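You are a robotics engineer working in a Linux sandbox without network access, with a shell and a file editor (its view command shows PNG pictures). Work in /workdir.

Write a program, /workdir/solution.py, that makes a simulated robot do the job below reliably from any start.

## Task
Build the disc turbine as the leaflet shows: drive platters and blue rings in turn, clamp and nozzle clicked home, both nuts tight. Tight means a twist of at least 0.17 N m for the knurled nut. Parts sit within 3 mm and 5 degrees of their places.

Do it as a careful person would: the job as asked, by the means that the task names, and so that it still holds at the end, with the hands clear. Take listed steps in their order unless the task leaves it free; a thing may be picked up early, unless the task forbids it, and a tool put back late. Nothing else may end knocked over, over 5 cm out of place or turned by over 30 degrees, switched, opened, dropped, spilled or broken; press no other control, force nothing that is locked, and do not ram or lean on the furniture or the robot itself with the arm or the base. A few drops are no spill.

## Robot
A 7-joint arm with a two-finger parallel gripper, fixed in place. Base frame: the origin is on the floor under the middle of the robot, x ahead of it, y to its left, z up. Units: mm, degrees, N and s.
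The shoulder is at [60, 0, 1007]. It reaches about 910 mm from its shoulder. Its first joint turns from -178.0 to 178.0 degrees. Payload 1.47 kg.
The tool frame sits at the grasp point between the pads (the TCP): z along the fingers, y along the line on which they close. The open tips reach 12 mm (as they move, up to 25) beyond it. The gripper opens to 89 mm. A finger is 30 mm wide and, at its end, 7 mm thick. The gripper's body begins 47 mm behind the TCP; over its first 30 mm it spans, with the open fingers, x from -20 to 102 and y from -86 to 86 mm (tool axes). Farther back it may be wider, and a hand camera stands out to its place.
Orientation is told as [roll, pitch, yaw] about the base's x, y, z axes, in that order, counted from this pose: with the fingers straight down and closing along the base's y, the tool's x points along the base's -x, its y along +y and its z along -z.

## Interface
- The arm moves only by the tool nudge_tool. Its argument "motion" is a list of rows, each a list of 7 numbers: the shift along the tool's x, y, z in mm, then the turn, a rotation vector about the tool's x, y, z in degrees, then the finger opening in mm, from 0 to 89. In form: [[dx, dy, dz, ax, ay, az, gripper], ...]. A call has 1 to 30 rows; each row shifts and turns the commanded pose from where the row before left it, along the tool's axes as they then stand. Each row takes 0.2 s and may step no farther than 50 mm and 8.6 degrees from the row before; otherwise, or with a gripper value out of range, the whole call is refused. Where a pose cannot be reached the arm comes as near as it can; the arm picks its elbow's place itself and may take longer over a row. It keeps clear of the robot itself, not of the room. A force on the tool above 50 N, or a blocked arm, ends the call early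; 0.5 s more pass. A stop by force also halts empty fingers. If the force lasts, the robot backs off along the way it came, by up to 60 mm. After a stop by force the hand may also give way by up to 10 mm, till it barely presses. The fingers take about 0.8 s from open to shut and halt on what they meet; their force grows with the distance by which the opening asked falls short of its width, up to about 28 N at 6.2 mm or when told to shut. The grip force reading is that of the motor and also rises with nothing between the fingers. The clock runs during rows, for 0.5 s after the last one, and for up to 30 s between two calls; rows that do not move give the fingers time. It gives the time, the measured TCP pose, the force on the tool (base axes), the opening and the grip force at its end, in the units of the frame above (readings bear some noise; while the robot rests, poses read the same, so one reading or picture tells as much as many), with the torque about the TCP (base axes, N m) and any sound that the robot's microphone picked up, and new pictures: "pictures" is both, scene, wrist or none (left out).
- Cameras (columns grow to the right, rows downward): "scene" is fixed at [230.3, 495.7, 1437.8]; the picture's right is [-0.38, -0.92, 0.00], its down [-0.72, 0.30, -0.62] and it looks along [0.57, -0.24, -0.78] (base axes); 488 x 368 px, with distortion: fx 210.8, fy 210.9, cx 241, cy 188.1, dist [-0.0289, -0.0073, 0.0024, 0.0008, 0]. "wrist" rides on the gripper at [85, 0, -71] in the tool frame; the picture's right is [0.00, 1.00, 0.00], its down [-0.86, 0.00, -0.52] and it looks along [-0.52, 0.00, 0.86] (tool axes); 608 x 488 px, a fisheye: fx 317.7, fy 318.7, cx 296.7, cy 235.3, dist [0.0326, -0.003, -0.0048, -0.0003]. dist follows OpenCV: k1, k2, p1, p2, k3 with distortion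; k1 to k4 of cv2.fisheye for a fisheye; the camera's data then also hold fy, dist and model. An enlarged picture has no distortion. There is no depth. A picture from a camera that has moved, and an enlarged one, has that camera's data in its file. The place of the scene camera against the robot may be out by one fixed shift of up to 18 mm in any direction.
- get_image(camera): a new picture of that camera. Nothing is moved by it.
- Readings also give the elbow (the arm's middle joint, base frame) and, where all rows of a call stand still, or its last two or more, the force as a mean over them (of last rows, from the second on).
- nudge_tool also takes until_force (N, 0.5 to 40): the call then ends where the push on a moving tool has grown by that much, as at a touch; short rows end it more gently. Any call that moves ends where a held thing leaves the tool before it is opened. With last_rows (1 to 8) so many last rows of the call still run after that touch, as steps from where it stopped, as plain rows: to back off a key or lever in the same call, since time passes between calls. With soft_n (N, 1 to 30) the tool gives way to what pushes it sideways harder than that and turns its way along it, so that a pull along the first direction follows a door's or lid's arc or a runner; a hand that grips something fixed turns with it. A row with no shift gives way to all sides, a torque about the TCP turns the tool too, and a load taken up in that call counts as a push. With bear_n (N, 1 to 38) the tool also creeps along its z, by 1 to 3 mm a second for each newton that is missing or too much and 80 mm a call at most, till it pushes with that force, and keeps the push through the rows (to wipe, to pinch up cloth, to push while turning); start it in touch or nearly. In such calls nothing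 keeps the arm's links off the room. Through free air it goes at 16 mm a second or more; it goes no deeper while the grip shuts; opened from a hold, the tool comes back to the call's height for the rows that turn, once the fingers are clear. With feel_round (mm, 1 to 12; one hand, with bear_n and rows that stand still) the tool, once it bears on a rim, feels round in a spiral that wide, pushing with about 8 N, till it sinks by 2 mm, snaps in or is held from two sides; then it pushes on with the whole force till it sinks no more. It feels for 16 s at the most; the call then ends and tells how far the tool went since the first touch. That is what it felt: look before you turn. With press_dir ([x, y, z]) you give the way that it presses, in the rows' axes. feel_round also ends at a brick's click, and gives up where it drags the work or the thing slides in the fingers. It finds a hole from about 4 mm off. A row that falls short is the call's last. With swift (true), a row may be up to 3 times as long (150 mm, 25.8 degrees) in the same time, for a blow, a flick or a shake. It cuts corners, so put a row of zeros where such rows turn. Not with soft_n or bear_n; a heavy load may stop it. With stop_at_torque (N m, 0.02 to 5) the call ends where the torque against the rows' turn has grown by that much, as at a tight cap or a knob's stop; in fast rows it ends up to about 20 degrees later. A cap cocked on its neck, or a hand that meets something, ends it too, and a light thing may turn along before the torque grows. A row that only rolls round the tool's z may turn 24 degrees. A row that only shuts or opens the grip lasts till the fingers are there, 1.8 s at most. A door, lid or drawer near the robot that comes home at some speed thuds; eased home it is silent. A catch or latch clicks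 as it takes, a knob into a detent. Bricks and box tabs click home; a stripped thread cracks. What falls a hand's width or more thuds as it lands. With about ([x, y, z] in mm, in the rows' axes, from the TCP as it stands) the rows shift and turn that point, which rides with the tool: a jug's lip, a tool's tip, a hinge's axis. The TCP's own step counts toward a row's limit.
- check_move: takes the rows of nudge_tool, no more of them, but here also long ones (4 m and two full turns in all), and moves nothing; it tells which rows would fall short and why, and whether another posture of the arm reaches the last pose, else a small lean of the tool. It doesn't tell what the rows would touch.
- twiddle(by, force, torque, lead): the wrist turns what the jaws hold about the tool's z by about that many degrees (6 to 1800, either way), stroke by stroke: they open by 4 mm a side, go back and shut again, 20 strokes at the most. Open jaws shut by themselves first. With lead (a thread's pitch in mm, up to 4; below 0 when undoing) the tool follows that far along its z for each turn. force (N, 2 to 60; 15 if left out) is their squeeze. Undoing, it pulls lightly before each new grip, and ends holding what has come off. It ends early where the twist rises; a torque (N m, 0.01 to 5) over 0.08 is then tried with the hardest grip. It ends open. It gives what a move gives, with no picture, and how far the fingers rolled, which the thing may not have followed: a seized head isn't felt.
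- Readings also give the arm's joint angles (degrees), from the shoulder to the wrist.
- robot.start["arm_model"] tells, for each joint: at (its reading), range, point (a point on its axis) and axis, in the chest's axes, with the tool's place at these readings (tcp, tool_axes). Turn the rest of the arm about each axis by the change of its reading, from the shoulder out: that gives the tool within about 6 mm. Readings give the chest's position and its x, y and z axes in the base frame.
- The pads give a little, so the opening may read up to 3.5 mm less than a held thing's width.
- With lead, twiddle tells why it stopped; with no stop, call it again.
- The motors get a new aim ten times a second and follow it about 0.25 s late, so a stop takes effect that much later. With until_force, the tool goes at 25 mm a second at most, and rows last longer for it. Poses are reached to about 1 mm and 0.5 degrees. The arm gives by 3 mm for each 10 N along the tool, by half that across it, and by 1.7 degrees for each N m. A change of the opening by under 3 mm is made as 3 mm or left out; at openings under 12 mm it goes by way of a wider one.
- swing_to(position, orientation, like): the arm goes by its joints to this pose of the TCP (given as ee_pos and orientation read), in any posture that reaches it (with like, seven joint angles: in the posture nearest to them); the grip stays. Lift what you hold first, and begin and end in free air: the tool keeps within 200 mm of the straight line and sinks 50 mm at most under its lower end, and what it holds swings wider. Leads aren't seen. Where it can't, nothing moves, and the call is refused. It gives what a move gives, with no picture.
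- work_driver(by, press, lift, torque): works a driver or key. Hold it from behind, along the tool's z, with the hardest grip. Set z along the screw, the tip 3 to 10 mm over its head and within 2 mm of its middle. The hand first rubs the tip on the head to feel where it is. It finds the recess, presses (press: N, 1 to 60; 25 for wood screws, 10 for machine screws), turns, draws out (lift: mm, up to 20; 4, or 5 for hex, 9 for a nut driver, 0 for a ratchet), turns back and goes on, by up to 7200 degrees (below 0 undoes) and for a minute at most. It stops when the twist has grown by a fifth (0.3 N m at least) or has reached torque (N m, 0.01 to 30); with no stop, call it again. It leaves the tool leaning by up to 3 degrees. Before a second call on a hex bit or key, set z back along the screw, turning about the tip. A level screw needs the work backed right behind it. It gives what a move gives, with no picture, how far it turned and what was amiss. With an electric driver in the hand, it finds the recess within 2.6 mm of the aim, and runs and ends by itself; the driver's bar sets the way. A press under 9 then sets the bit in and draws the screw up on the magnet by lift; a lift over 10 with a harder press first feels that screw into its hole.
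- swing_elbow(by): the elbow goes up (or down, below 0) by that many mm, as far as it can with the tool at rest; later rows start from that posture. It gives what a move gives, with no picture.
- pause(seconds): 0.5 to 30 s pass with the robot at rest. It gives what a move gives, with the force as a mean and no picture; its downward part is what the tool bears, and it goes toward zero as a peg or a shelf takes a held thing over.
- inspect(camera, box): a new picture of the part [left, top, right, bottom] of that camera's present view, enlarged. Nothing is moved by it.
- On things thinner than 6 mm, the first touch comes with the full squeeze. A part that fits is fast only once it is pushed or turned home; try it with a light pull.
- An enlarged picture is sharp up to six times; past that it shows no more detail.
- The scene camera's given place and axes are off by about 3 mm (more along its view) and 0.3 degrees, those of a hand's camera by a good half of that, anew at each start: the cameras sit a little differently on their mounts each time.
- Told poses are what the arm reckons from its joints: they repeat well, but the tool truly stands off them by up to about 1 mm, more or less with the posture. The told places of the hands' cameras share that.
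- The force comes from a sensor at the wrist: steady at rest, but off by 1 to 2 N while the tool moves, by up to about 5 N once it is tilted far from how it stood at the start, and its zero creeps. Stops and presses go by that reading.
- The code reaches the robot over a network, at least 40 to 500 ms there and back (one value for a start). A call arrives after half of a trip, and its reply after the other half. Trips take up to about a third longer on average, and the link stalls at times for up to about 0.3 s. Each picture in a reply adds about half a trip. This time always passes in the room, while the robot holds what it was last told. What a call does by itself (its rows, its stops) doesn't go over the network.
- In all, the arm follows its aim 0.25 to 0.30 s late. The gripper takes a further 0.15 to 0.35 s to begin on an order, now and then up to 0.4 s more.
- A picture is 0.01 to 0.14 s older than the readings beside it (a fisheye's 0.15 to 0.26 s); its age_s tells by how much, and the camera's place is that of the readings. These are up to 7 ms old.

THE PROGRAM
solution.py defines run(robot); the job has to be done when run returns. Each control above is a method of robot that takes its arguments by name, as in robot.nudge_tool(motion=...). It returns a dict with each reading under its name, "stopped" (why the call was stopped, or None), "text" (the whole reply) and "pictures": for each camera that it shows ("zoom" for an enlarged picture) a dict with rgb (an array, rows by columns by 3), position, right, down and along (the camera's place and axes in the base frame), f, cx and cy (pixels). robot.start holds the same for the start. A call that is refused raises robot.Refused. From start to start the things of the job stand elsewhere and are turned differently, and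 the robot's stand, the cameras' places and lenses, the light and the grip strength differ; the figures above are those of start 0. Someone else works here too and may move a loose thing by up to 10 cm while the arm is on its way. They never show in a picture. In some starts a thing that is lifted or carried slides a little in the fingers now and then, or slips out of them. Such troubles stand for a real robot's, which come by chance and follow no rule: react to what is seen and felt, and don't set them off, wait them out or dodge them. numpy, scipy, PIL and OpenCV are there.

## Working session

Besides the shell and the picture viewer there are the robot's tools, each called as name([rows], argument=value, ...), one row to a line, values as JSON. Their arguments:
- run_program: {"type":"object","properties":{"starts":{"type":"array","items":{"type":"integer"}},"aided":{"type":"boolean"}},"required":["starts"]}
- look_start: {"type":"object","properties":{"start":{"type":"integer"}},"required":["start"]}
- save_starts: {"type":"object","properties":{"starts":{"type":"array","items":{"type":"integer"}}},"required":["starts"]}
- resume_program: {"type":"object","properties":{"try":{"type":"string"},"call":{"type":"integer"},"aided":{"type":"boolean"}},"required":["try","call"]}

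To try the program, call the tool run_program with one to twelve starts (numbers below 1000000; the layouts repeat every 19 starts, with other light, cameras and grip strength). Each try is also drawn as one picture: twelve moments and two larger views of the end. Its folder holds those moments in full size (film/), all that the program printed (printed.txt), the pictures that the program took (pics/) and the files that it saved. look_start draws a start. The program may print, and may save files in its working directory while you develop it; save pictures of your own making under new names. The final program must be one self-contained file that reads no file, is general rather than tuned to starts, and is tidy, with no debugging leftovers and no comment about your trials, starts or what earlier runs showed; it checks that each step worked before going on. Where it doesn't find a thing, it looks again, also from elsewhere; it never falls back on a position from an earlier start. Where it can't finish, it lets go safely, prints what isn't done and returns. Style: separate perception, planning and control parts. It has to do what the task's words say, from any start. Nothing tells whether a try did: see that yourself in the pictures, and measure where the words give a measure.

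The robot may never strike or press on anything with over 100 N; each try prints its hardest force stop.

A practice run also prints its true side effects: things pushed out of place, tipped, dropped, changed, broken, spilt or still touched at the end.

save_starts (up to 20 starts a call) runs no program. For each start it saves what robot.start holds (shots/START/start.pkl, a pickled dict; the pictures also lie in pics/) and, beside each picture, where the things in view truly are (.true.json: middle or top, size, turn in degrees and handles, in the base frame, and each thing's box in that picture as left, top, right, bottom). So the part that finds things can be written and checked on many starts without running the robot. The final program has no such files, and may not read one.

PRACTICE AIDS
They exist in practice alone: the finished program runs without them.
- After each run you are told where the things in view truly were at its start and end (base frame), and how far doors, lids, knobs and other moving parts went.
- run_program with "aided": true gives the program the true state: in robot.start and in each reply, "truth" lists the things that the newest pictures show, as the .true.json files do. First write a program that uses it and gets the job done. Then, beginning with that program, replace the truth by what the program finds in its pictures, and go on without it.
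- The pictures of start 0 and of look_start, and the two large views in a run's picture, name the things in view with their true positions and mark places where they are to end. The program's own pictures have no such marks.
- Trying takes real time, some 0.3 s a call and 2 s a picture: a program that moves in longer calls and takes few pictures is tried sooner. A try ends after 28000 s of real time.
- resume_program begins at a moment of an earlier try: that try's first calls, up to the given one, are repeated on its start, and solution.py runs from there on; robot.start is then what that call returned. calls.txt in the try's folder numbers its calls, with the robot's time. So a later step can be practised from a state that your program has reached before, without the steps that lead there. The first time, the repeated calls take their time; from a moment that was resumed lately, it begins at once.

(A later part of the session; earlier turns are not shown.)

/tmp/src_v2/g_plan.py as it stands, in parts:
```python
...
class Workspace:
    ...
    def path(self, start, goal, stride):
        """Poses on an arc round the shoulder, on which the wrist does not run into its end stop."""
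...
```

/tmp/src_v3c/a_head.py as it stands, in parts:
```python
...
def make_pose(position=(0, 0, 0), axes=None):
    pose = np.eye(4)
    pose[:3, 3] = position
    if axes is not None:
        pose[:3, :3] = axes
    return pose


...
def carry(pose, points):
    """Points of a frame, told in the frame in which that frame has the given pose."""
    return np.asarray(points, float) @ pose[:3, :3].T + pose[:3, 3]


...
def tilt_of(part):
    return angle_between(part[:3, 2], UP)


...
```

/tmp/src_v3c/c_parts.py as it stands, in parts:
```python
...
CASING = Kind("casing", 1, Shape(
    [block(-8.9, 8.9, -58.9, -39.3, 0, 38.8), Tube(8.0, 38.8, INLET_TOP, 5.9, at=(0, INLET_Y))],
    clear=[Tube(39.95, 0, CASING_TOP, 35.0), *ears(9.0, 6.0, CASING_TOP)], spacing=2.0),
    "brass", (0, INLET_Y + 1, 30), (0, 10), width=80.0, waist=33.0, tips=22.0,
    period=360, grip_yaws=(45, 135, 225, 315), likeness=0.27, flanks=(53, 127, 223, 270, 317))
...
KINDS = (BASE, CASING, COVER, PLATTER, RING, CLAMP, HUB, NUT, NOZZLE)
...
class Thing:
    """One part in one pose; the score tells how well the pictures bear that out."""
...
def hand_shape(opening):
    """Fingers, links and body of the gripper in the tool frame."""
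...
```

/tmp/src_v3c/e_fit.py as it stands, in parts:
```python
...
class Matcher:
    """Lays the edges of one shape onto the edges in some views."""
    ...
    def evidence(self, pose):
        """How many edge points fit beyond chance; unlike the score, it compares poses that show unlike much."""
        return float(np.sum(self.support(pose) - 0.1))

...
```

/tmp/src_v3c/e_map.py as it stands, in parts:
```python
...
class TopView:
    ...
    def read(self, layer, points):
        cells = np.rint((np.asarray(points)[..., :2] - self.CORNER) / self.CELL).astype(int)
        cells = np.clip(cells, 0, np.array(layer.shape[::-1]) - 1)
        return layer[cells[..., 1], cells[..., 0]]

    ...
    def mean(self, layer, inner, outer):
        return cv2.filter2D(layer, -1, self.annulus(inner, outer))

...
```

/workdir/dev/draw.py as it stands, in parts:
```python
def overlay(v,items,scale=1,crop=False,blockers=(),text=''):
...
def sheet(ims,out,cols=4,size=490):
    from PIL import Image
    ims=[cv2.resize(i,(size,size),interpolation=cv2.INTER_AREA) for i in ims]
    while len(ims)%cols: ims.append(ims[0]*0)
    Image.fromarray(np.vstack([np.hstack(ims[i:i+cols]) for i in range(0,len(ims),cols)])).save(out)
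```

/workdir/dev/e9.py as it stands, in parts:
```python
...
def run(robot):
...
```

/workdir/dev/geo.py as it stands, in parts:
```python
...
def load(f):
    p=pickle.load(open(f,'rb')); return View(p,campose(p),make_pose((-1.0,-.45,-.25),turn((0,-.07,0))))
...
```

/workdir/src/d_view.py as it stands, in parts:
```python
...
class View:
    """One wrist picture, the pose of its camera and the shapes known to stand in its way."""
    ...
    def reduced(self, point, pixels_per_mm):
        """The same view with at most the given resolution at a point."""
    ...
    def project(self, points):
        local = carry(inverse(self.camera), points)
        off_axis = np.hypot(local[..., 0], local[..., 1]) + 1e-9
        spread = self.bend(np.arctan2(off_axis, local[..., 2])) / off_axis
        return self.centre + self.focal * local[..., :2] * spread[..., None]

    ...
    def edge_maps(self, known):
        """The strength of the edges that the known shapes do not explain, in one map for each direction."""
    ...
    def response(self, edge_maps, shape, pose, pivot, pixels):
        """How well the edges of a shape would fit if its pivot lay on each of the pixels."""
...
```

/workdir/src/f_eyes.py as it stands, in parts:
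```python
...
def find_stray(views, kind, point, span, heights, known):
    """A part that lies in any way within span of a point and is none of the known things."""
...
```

View /tmp/a.png

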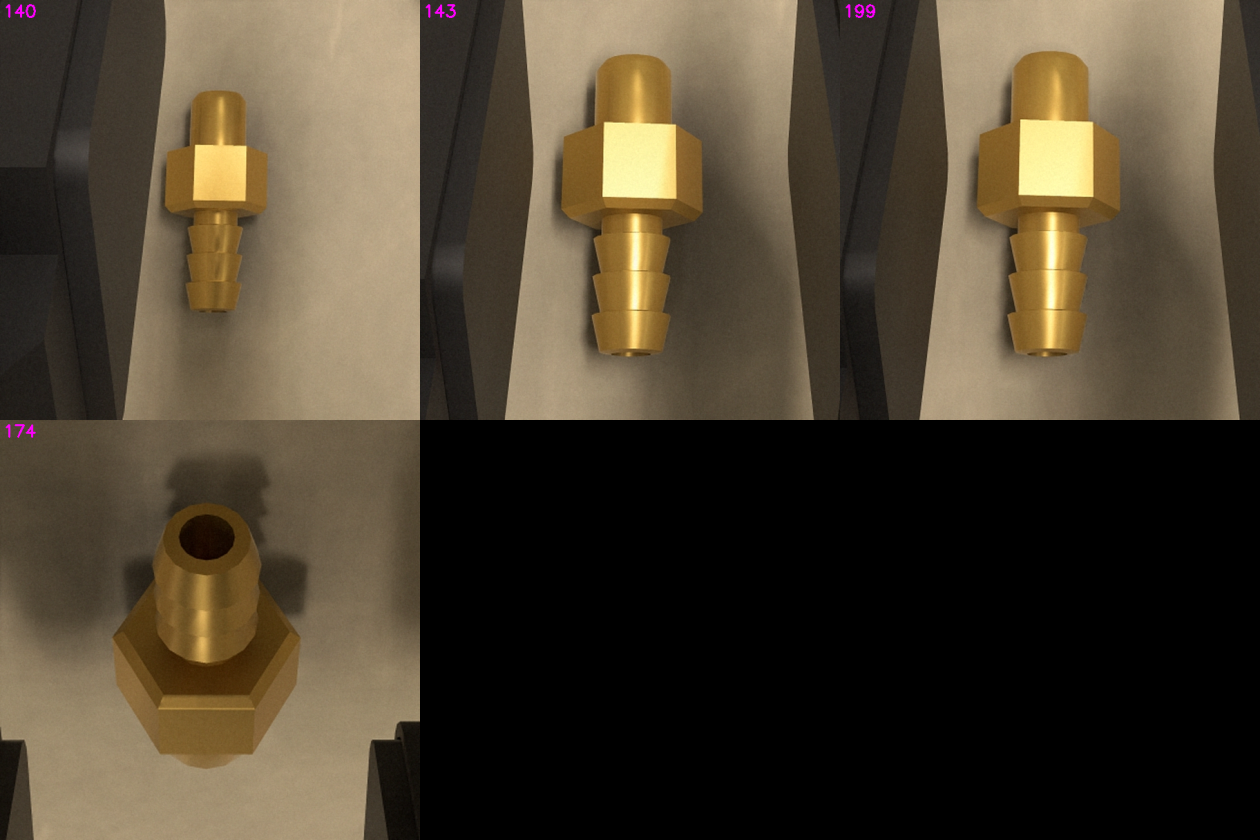

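```bash
cd /workdir && nproc; uptime; cat /tmp/bash_jobs.1000/b8979e6a1eee/stdout; python3 -c "
import pickle
S=pickle.load(open('runs/023_start53/strays.pkl','rb')); print([(s['call'],s['kind']) for s in S])"; kill -- -$(cat /tmp/bash_jobs.1000/b8979e6a1eee/pid); cat src/d_view.py
```

```text
2
 01:15:24 up 15:59,  0 users,  load average: 1.02, 0.99, 1.38
import sys,pickle,glob,time,os
for f in sorted(glob.glob('/workdir/src/[a-y]_*.py')): exec(compile(open(f).read(),f,'exec'))
from PIL import Image
def rpy(p,o): return make_pose(p,Rotation.from_euler('xyz',o,degrees=True).as_matrix()@FINGERS_DOWN)
exec(open('/workdir/dev/draw.py').read())
np.set_printoptions(precision=2, suppress=True, linewidth=200)
def load_log(d):
    L=pickle.load(open(f'/workdir/runs/{d}/log.pkl','rb')); out=[]; last=None
    for n,k,r in L:
        if 'ee_pos' in r: last=r
        for c,p in r.get('pictures',{}).items():
            if c!='scene':
                p['rgb']=cv2.imdecode(p['rgb'],1); p['tool']=(last['ee_pos'],last['orientation']); p['width']=last['width']; p['truth']=r.get('truth') or []
        out.append((n,k,r))
    return out
def view_of(p,err=np.eye(4)): return View.of(p,err,[(hand_shape(round(p.get('width',89))),rpy(*p['tool']))])
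def surveys():
    for f in sorted(glob.glob('/workdir/runs/007*/survey.pkl')): yield f.split('/')[-2],pickle.load(open(f,'rb'))
    for f in sorted(glob.glob('/workdir/runs/*/log.pkl')):
        d=f.split('/')[-2]; c=f'/workdir/runs/{d}/survey.pkl'
        if d<'009': continue
        if not os.path.exists(c):
            L=load_log(d); P=[r['pictures']['wrist'] for n,k,r in L[:21] if n=='get_image']
            pickle.dump(P if len(P)==9 and L[1][0]=='swing_to' else None,open(c,'wb'))
        P=pickle.load(open(c,'rb'))
        if P: yield d,P
def overlay(v,items,scale=1,crop=False,blockers=(),text=''):
    im=cv2.resize(v.rgb,None,fx=scale,fy=scale,interpolation=cv2.INTER_CUBIC); al=[np.zeros((0,2))]
    for k,(sh,po) in enumerate(items):
        _,px,_=v.edges_of(sh,po,blockers); al.append(px)
        for u in px: cv2.circle(im,(int(((u[0]+.5)*scale-.5)*16),int(((u[1]+.5)*scale-.5)*16)),12,(0,255,0),-1,cv2.LINE_AA,4)
    al=np.vstack(al)
    if crop and len(al):
        c=(al.min(0)+al.max(0))/2*scale; h=int((al.max(0)-al.min(0)).max()*.62*scale)+10
        im=cv2.getRectSubPix(im,(2*h,2*h),tuple(map(float,c)))
    if text:
        im=cv2.resize(im,(640,640),interpolation=cv2.INTER_AREA); cv2.putText(im,text,(4,22),0,.7,(255,0,255),2)
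    return im
def sheet(ims,out,cols=4,size=490):
    from PIL import Image
    ims=[cv2.resize(i,(size,size),interpolation=cv2.INTER_AREA) for i in ims]
    while len(ims)%cols: ims.append(ims[0]*0)
    Image.fromarray(np.vstack([np.hstack(ims[i:i+cols]) for i in range(0,len(ims),cols)])).save(out)
exec(open('/workdir/dev/lib.py').read())
ims=[]
for a in sys.argv[1:]:
    d,ns=a.split(':'); L=pickle.load(open(f'/workdir/runs/{d}/log.pkl','rb'))
    for n in ns.split(','):
        while not L[int(n)][2]['pictures']: n=str(int(n)+1)
        p=list(L[int(n)][2]['pictures'].values())[0]; im=cv2.imdecode(p['rgb'],1).copy(); cv2.putText(im,n,(4,24),0,.8,(255,0,255),2); ims.append(im)
sheet(ims,'/tmp/a.png',min(len(ims),int(os.environ.get('C',3))),int(os.environ.get('S',420)))
023_start53 0 casing [ 452. -115.  791.] 0.30 [ 452.5 -122.2  785.9] 90 truth {(460.0, -121.0, 780.0, 90)} 140s
023_start53 1 casing [ 463. -184.  786.] 0.00 [ 463.  -183.8  808.2] 0 truth {(468.0, -165.0, 780.0, 90)} 166s
023_start53 2 casing [ 498. -170.  745.] 0.00 [ 498.  -170.   767.8] 0 truth {(468.0, -165.0, 780.0, 90)} 179s
[(53, 'casing'), (64, 'casing'), (89, 'casing'), (94, 'casing'), (99, 'casing')]
# ======================================================================================
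# Perception
# ======================================================================================

DIRECTIONS = 12


def told_camera(picture):
    axes = np.column_stack([picture["right"], picture["down"], picture["along"]])
    return make_pose(picture["position"], Rotation.from_matrix(axes).as_matrix())


class View:
    """One wrist picture, the pose of its camera and the shapes known to stand in its way."""

    def __init__(self, rgb, focal, centre, fisheye, camera, blockers):
        self.rgb, self.focal, self.centre, self.fisheye = rgb, focal, centre, fisheye
        self.camera, self.blockers = camera, list(blockers)
        tone = cv2.GaussianBlur(rgb.astype(np.float32), (0, 0), 0.8)
        self.slope_x = cv2.Sobel(tone, cv2.CV_32F, 1, 0, scale=0.125)
        self.slope_y = cv2.Sobel(tone, cv2.CV_32F, 0, 1, scale=0.125)
        self.grain = float(np.median(np.linalg.norm(self.slope_x[::2, ::2], axis=2))) + 0.3

    @classmethod
    def of(cls, picture, mount_error, blockers):
        return cls(np.asarray(picture["rgb"], np.uint8),
                   np.array([picture["f"], picture.get("fy", picture["f"])], float),
                   np.array([picture["cx"], picture["cy"]], float),
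                   np.array(picture["dist"], float) if picture.get("model") == "fisheye" else None,
                   told_camera(picture) @ mount_error, blockers)

    def reduced(self, point, pixels_per_mm):
        """The same view with at most the given resolution at a point."""
        factor = pixels_per_mm / self.pixels_per_mm(point)
        if factor > 0.85:
            return self
        rgb = cv2.resize(self.rgb, None, fx=factor, fy=factor, interpolation=cv2.INTER_AREA)
        return View(rgb, self.focal * factor, (self.centre + 0.5) * factor - 0.5, self.fisheye,
                    self.camera, self.blockers)

    def corrected(self, mount_error):
        return View(self.rgb, self.focal, self.centre, self.fisheye, self.camera @ mount_error, self.blockers)

    @property
    def eye(self):
        return self.camera[:3, 3]

    def bend(self, angle):
        """Distance from the picture's centre, in focal lengths, of a ray at this angle (radians)."""
        if self.fisheye is None:
            return np.tan(np.minimum(angle, 1.5))
        return angle * np.polyval([*self.fisheye[::-1], 1.0], np.minimum(angle, 1.3) ** 2)

    def project(self, points):
        local = carry(inverse(self.camera), points)
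        off_axis = np.hypot(local[..., 0], local[..., 1]) + 1e-9
        spread = self.bend(np.arctan2(off_axis, local[..., 2])) / off_axis
        return self.centre + self.focal * local[..., :2] * spread[..., None]

    def rays(self, pixels):
        flat = (pixels - self.centre) / self.focal
        angles = np.linspace(0, 1.4, 300)
        angle = np.interp(np.linalg.norm(flat, axis=1), self.bend(angles), angles)
        return np.c_[unit(flat) * np.sin(angle)[:, None], np.cos(angle)] @ self.camera[:3, :3].T

    def shows(self, pixels, margin=4):
        rows, columns = self.rgb.shape[:2]
        inside = ((pixels >= margin) & (pixels <= (columns - 1 - margin, rows - 1 - margin))).all(-1)
        if self.fisheye is not None:
            inside &= np.linalg.norm((pixels - self.centre) / self.focal, axis=-1) < 1.05
        return inside

    def unblocked(self, points, blockers=()):
        """Which points are hidden neither by the hand nor by the given shapes."""
        seen = np.ones(len(points), bool)
        for shape, pose in (*self.blockers, *blockers):
            back = inverse(pose)
            seen &= ~shape.hides(carry(back, points), carry(back, self.eye))
        return seen

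    @cached_property
    def open_area(self):
        """1 for each pixel that looks past the hand, else 0."""
        rows, columns = self.rgb.shape[:2]
        grid = np.stack(np.meshgrid(np.arange(2, columns, 4), np.arange(2, rows, 4)), -1)
        pixels = grid.reshape(-1, 2)
        free = self.shows(pixels, 1) & self.unblocked(self.eye + 400 * self.rays(pixels))
        free = cv2.erode(free.reshape(grid.shape[:2]).astype(np.float32), np.ones((3, 3)))
        return cv2.resize(free, (columns, rows))

    def pixels_per_mm(self, point):
        step = self.project(point + np.vstack([np.zeros(3), self.camera[:3, 0]]))
        return float(np.linalg.norm(step[1] - step[0]))

    def edges_of(self, shape, pose, blockers=()):
        """The edge points of a shape that this picture shows, their pixels and the edges' normals."""
        points, tangents = shape.visible_edges(carry(inverse(pose), self.eye))
        points, tangents = carry(pose, points), tangents @ pose[:3, :3].T
        pixels = self.project(points)
        run = self.project(points + 0.1 * tangents) - pixels
        keep = self.shows(pixels) & self.unblocked(points, blockers)
        keep &= np.linalg.norm(run, axis=1) > 0.025 * self.pixels_per_mm(pose[:3, 3])
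        return points[keep], pixels[keep], unit(np.c_[-run[:, 1], run[:, 0]])[keep]

    def contrast(self, pixels, normals):
        """Colour change across and along edges, at a grid of pixels with one row for each normal."""
        grid = pixels.astype(np.float32)
        slope_x = cv2.remap(self.slope_x, grid, None, cv2.INTER_LINEAR)
        slope_y = cv2.remap(self.slope_y, grid, None, cv2.INTER_LINEAR)
        nx, ny = (normals[:, k, None, None].astype(np.float32) for k in (0, 1))
        across, along = slope_x * nx + slope_y * ny, slope_y * nx - slope_x * ny
        return (np.sqrt(np.einsum("ijk,ijk->ij", across, across)),
                np.sqrt(np.einsum("ijk,ijk->ij", along, along)))

    def edge_strength(self, pixels, normals):
        """From 0 to 1: how plainly an edge with the given normal runs through each pixel."""
        across, along = self.contrast(pixels, normals)
        return across ** 2 / (across ** 2 + (3.0 * along) ** 2 + (2.5 * self.grain) ** 2)

    def edge_maps(self, known):
        """The strength of the edges that the known shapes do not explain, in one map for each direction."""
        sightings = [self.edges_of(shape, pose, known) for shape, pose in known]
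        maps = []
        for nx, ny, _ in map(heading, np.arange(DIRECTIONS) * 180 / DIRECTIONS):
            across = np.linalg.norm(self.slope_x * nx + self.slope_y * ny, axis=2)
            along = np.linalg.norm(self.slope_y * nx - self.slope_x * ny, axis=2)
            strength = across ** 2 / (across ** 2 + (2.5 * along) ** 2 + (2.5 * self.grain) ** 2)
            explained = np.zeros(strength.shape, np.uint8)
            for _, pixels, normals in sightings:
                columns, rows = np.rint(pixels[np.abs(normals @ (nx, ny)) > 0.85]).astype(int).T
                explained[rows, columns] = 1
            maps.append(np.float32(strength * (1 - 0.75 * cv2.dilate(explained, np.ones((3, 3))))))
        return maps

    def response(self, edge_maps, shape, pose, pivot, pixels):
        """How well the edges of a shape would fit if its pivot lay on each of the pixels."""
        points, tangents = shape.visible_edges(carry(inverse(pose), self.eye))
        ends = self.project(carry(pose, np.stack([points, points + 0.1 * tangents])[:, ::1 + len(points) // 140]))
        run = ends[1] - ends[0]
        directions = np.rint(np.arctan2(run[:, 0], -run[:, 1]) / np.pi * DIRECTIONS).astype(int) % DIRECTIONS
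        corner, size = pixels.min(0), np.ptp(pixels, axis=0) + 1
        middles = np.rint(ends[0] - self.project(pivot)) + corner + (size - 1) / 2
        total = sum(cv2.getRectSubPix(edge_maps[direction], size.tolist(), middle.tolist())
                    for direction, middle in zip(directions, middles))
        return total[pixels[:, 1] - corner[1], pixels[:, 0] - corner[0]] / len(middles)

    def brass_within(self, shape, pose):
        """How much yellower the picture is just inside the outline of a shape's opaque solids than just outside."""
        mask = np.zeros(self.rgb.shape[:2], np.float32)
        for solid in shape.opaque:
            pixels = self.project(carry(pose, np.vstack([rim for rim, _, _ in solid.edges(1.0)])))
            cv2.fillConvexPoly(mask, cv2.convexHull(np.rint(pixels).astype(np.int32)), 1.0)
        border = (mask - cv2.GaussianBlur(mask, (0, 0), 1.2 * self.pixels_per_mm(pose[:3, 3]))) * self.open_area
        yellow = np.log((self.rgb[..., 1] + 20.0) / (self.rgb[..., 2] + 20.0))
        return float((border * (yellow - np.median(yellow))).sum() / (np.abs(border).sum() + 10))

    def nearest_edges(self, pixels, normals, reach):
        """Distance along each normal to the likeliest edge within reach, and a weight for it."""
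        steps = np.linspace(-reach, reach, 2 * int(np.ceil(reach / 0.5)) + 1)
        grid = pixels[:, None] + steps[None, :, None] * normals[:, None]
        across = cv2.blur(self.contrast(grid, normals)[0], (3, 1))
        strength = self.edge_strength(grid, normals)[:, 1:-1]
        before, here, after = across[:, :-2], across[:, 1:-1], across[:, 2:]
        merit = ((here >= before) & (here > after)) * strength * np.sqrt(here)
        best = np.arange(len(pixels)), (merit * np.exp(-1.5 * (steps[1:-1] / reach) ** 2)).argmax(1)
        bend = np.minimum(before[best] - 2 * here[best] + after[best], -1e-9)
        fraction = np.clip(0.5 * (before[best] - after[best]) / bend, -0.5, 0.5)
        return steps[1:-1][best[1]] + fraction * (steps[1] - steps[0]), strength[best] * (merit[best] > 0)
```

```bash
cd /workdir && cat > dev/tcas2.py <<'E'
exec(open('/workdir/dev/lib.py').read())
K={k.name:k for k in KINDS}; ims=[]
def case(d,n):
    s=pickle.load(open(f'/workdir/runs/{d}/strays.pkl','rb'))[n]
    V=[View(cv2.imdecode(rgb,1),f,c,None,cam,[(hand_shape(89),tool)]) for rgb,f,c,cam,tool in s['views']]
    return s,V,[Thing(K[a],b,c) for a,b,c in s['known']]
ff=Matcher.free_fits
if __name__=='__main__':
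  for a in sys.argv[1:]:
    d,n=a.split(':'); n=int(n); s,V,known=case(d,n); c=f'/tmp/ff_{d}_{n}.pkl'
    def cached(self,*a):
        if not os.path.exists(c): pickle.dump(ff(self,*a),open(c,'wb'))
        F=pickle.load(open(c,'rb'))
        for p,sc in F: print(a and n,carry(p,(0,0,22)).round(),round(tilt_of(p)),round(sc,2),round(self.evidence(p)))
        ims.extend(overlay(v,[(CASING.shape,F[0][0])],2,False,self.blockers,f'{n}') for v in V)
        return []
    Matcher.free_fits=cached
    t=time.time(); find_stray(V,CASING,s['point'],s['span'],s['heights'],known); print(time.time()-t,{(*t['centre'],t.get('tilt'),t.get('yaw')) for t in s['truth'] if t['name'].endswith('casing')})
  sheet(ims,'/tmp/a.png',2,620)
E
python3 dev/tcas2.py 023_start53:0 023_start53:1
```

```text
0 [ 453. -123.  786.] 90 0.3 342
0 [ 453. -123.  786.] 90 0.3 339
0 [ 453. -123.  786.] 90 0.3 339
0 [ 452. -123.  786.] 90 0.3 337
0 [ 452. -122.  786.] 90 0.29 322
0 [ 452. -122.  786.] 90 0.28 311
0 [ 452. -122.  786.] 90 0.28 305
0 [ 453. -122.  784.] 90 0.25 259
0 [ 453. -121.  784.] 90 0.25 255
0 [ 452. -122.  785.] 90 0.23 214
0 [ 454. -122.  786.] 89 0.21 189
0 [ 453. -121.  782.] 89 0.21 187
0 [ 455. -122.  790.] 90 0.2 167
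0 [ 454. -122.  788.] 90 0.2 166
114.82345080375671 {(460.0, -121.0, 780.0, 90, -170.0)}
1 [ 516. -209.  777.] 92 0.21 185
1 [ 518. -164.  838.] 55 0.19 140
1 [ 517. -166.  834.] 55 0.18 139
1 [ 517. -162.  840.] 55 0.18 135
1 [ 516. -237.  762.] 95 0.19 130
1 [ 515. -165.  836.] 55 0.18 129
1 [ 517. -209.  780.] 90 0.18 116
1 [ 518. -163.  838.] 55 0.17 109
1 [ 518. -163.  839.] 55 0.17 100
1 [ 513. -209.  798.] 93 0.17 96
1 [ 513. -163.  839.] 54 0.16 95
1 [ 517. -210.  799.] 91 0.15 80
1 [ 518. -209.  801.] 91 0.15 72
1 [ 514. -210.  799.] 88 0.15 70
109.85849452018738 {(468.0, -165.0, 780.0, 90, -168.0)}
```

View /tmp/a.png

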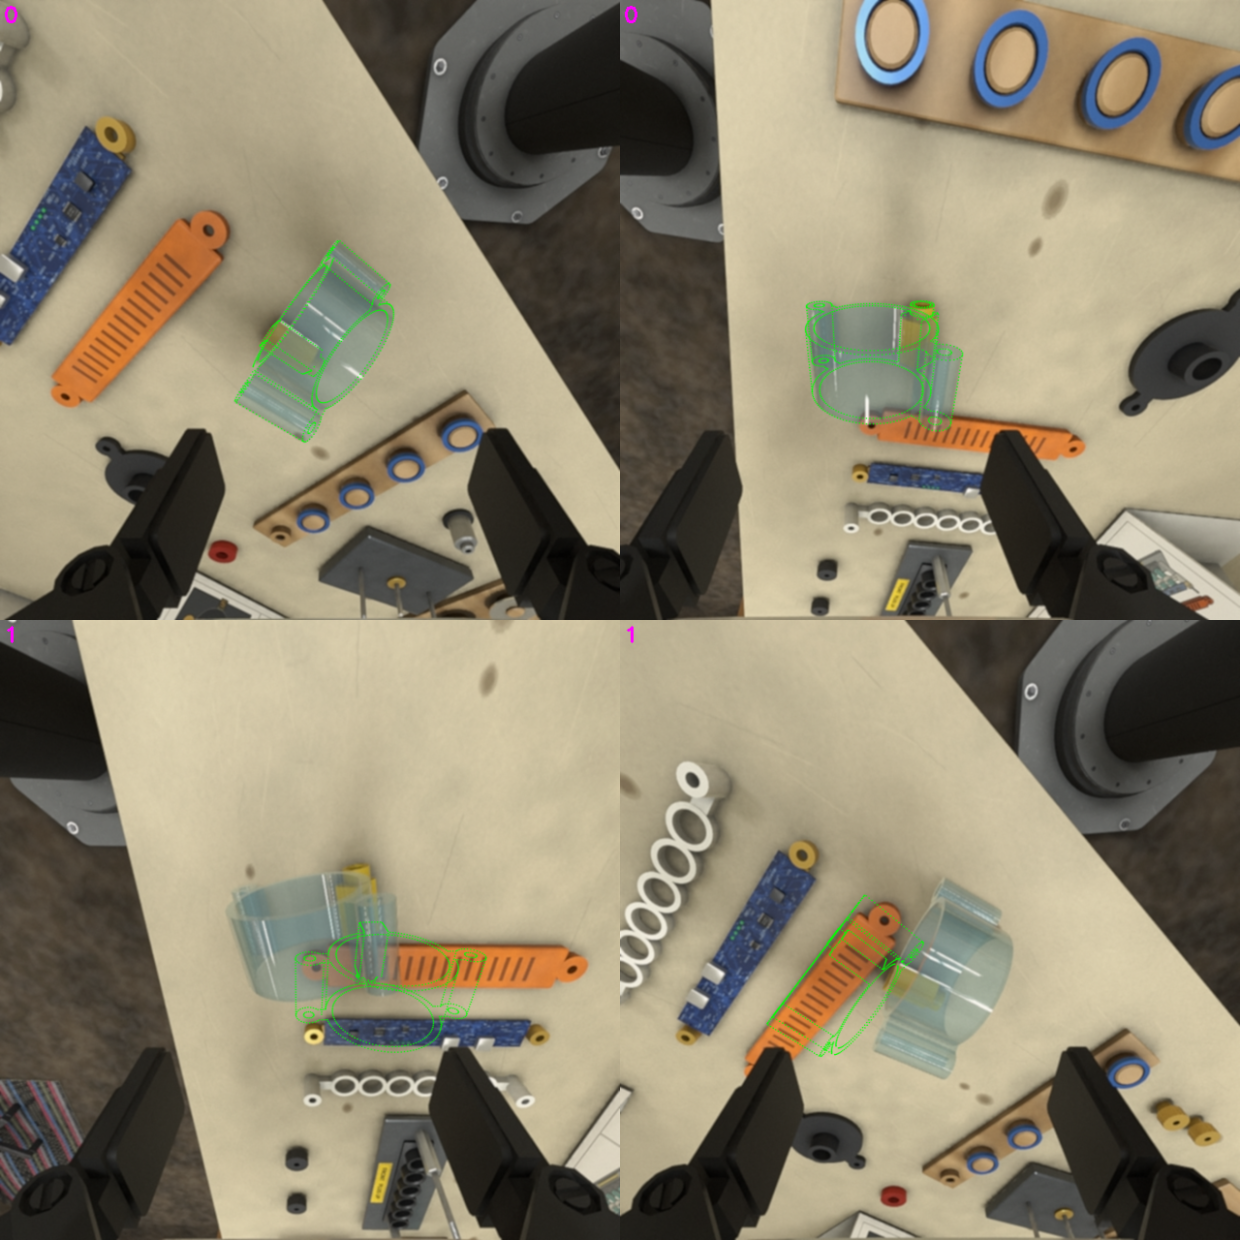

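```bash
cd /workdir && cat > /tmp/t1.py <<'E'
__name__='x'
exec(open('/workdir/dev/tcas2.py').read())
import cProfile
def leads_of(self, attitudes, regions, cell):
    def posed(place, axes): return make_pose(place - axes @ self.pivot, axes)
    coarse = self.reduced(make_pose(regions[0].mean(0)), 1 / cell)
    maps, leads = [view.edge_maps(self.blockers) for view in coarse.views], []
    print(len(attitudes),len(regions),len(regions[0]),cell)
    for places in regions:
        middle, pixels = places.mean(0), [np.rint(view.project(places)).astype(int) for view in coarse.views]
        for axes in attitudes:
            merit = np.prod([view.response(edges, self.shape, posed(middle, axes), middle, at) for view, edges, at in zip(coarse.views, maps, pixels)], 0)
            leads.append((merit.max(), posed(places[merit.argmax()], axes)))
    leads.sort(key=lambda lead: -lead[0])
    pickle.dump(leads,open(f'/tmp/leads{sys.argv[1]}.pkl','wb'))
    for i,(m,p) in enumerate(leads):
        c=carry(p,(0,0,22))
        if i in (0,10,59) or (np.linalg.norm(c-(460,-166,786))<10 and i<3000): print(i,round(m,3),c.round(),round(tilt_of(p)),p[:3,2].round(2),p[2,:3].round(2))
    return []
Matcher.free_fits=leads_of
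s,V,known=case('023_start53',int(sys.argv[1]))
cProfile.run("find_stray(V,CASING,s['point'],s['span'],s['heights'],known)",sort='tottime')
E
python3 /tmp/t1.py 1 > /tmp/o1.txt & python3 /tmp/t1.py 2 > /tmp/o2.txt; wait; head -24 /tmp/o1.txt; grep -A12 "Ordered" /tmp/o1.txt; head -20 /tmp/o2.txt
```

```text
4995 4 39325 2.0
0 0.154 [ 515. -165.  840.] 50 [ 0.   -0.77  0.64] [-0.45 -0.62  0.64]
10 0.138 [ 515. -165.  838.] 50 [ 0.   -0.77  0.64] [-0.36 -0.68  0.64]
59 0.124 [ 517. -205.  782.] 90 [ 0.05 -1.   -0.  ] [-0.68  0.73 -0.  ]
99 0.119 [ 459. -168.  790.] 90 [-0.19  0.98 -0.  ] [-0.78  0.63 -0.  ]
172 0.112 [ 459. -168.  790.] 90 [-0.26  0.97 -0.  ] [-0.78  0.63 -0.  ]
179 0.111 [ 463. -165.  790.] 90 [ 0.22 -0.97 -0.  ] [ 0.68  0.73 -0.  ]
184 0.111 [ 457. -170.  784.] 90 [-0.26  0.97 -0.  ] [-0.78  0.63 -0.  ]
186 0.111 [ 465. -166.  790.] 90 [-0.16  0.99  0.  ] [0.78 0.63 0.  ]
218 0.108 [ 463. -166.  792.] 90 [-0.22  0.97  0.  ] [0.78 0.63 0.  ]
225 0.108 [ 465. -166.  778.] 90 [-0.26  0.97 -0.  ] [-0.68  0.73 -0.  ]
235 0.107 [ 461. -166.  782.] 90 [-0.19  0.98 -0.  ] [-0.78  0.63 -0.  ]
261 0.105 [ 465. -165.  790.] 90 [ 0.19 -0.98 -0.  ] [-0.78  0.63 -0.  ]
268 0.105 [ 463. -168.  790.] 90 [-0.26  0.97 -0.  ] [-0.68  0.73 -0.  ]
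274 0.105 [ 459. -167.  790.] 90 [ 0.22 -0.97  0.  ] [0.78 0.63 0.  ]
330 0.102 [ 463. -167.  790.] 90 [ 0.26 -0.97 -0.  ] [-0.78  0.63 -0.  ]
388 0.099 [ 459. -164.  786.] 90 [-0.19  0.98 -0.  ] [-0.68  0.73 -0.  ]
425 0.098 [ 461. -166.  784.] 90 [-0.22  0.97  0.  ] [0.78 0.63 0.  ]
430 0.098 [ 463. -168.  790.] 90 [-0.19  0.98 -0.  ] [-0.68  0.73 -0.  ]
436 0.098 [ 463. -167.  790.] 90 [ 0.26 -0.97 -0.  ] [-0.68  0.73 -0.  ]
442 0.098 [ 457. -170.  784.] 90 [-0.33  0.95 -0.  ] [-0.78  0.63 -0.  ]
480 0.097 [ 463. -167.  778.] 90 [ 0.26 -0.97  0.  ] [-0.66 -0.75  0.  ]
515 0.096 [ 460. -168.  788.] 90 [ 0.96  0.29 -0.  ] [-0.78  0.63 -0.  ]
540 0.095 [ 461. -169.  784.] 90 [ 0.29 -0.96 -0.  ] [ 0.68  0.73 -0.  ]
   Ordered by: internal time

   ncalls  tottime  percall  cumtime  percall filename:lineno(function)
   755711   57.270    0.000   57.270    0.000 {method 'reduce' of 'numpy.ufunc' objects}
  5077672   15.870    0.000   15.870    0.000 {getRectSubPix}
    39960    7.362    0.000  116.911    0.003 d_view.py:135(response)
    39960    5.803    0.000   26.347    0.001 {built-in method builtins.sum}
   475284    4.005    0.000   15.412    0.000 b_solids.py:40(outline)
  5117632    3.228    0.000   20.544    0.000 d_view.py:143(<genexpr>)
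   315444    2.496    0.000    7.673    0.000 b_solids.py:14(line_samples)
   950372    2.469    0.000    2.831    0.000 a_head.py:102(heading)
    39960    2.051    0.000    4.384    0.000 b_solids.py:55(blocks)
   850895    1.813    0.000    3.555    0.000 _linalg.py:2623(norm)
4995 4 39325 2.0
0 0.155 [ 532. -211.  788.] 90 [-0.12  0.99  0.  ] [-0.66 -0.75  0.  ]
10 0.145 [ 530. -211.  786.] 90 [ 0.07 -1.   -0.  ] [-0.07  1.   -0.  ]
59 0.133 [ 552. -211.  762.] 90 [-0.07  1.    0.  ] [0.07 1.   0.  ]
247 0.112 [ 466. -167.  790.] 90 [-0.19  0.98 -0.  ] [-0.68  0.73 -0.  ]
255 0.111 [ 466. -167.  792.] 90 [-0.22  0.97  0.  ] [0.78 0.63 0.  ]
326 0.106 [ 464. -169.  790.] 90 [-0.26  0.97 -0.  ] [-0.78  0.63 -0.  ]
351 0.105 [ 464. -167.  790.] 90 [ 0.26 -0.97 -0.  ] [-0.78  0.63 -0.  ]
428 0.101 [ 466. -167.  790.] 90 [-0.26  0.97 -0.  ] [-0.68  0.73 -0.  ]
604 0.096 [ 460. -167.  790.] 90 [-0.29  0.96 -0.  ] [ 0.68  0.73 -0.  ]
629 0.095 [ 464. -167.  790.] 90 [-0.29  0.96  0.  ] [0.78 0.63 0.  ]
743 0.093 [ 464. -171.  790.] 90 [-0.39  0.92 -0.  ] [-0.78  0.63 -0.  ]
879 0.091 [ 462. -167.  790.] 90 [-0.33  0.95 -0.  ] [-0.78  0.63 -0.  ]
1192 0.087 [ 464. -167.  790.] 90 [-0.33  0.95 -0.  ] [-0.68  0.73 -0.  ]
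1386 0.085 [ 455. -170.  792.] 90 [-0.95 -0.33  0.  ] [0.78 0.63 0.  ]
1391 0.085 [ 458. -158.  790.] 10 [-0.15 -0.09  0.98] [ 0.16 -0.07  0.98]
1411 0.085 [ 464. -172.  790.] 90 [ 0.91  0.42 -0.  ] [-0.68  0.73 -0.  ]
1563 0.084 [ 458. -166.  786.] 0 [0. 0. 1.] [0. 0. 1.]
1715 0.083 [ 457. -166.  786.] 90 [ 0.96  0.29 -0.  ] [-0.78  0.63 -0.  ]
1823 0.082 [ 460. -168.  786.] 20 [ 0.34 -0.    0.94] [-0.18  0.29  0.94]
```

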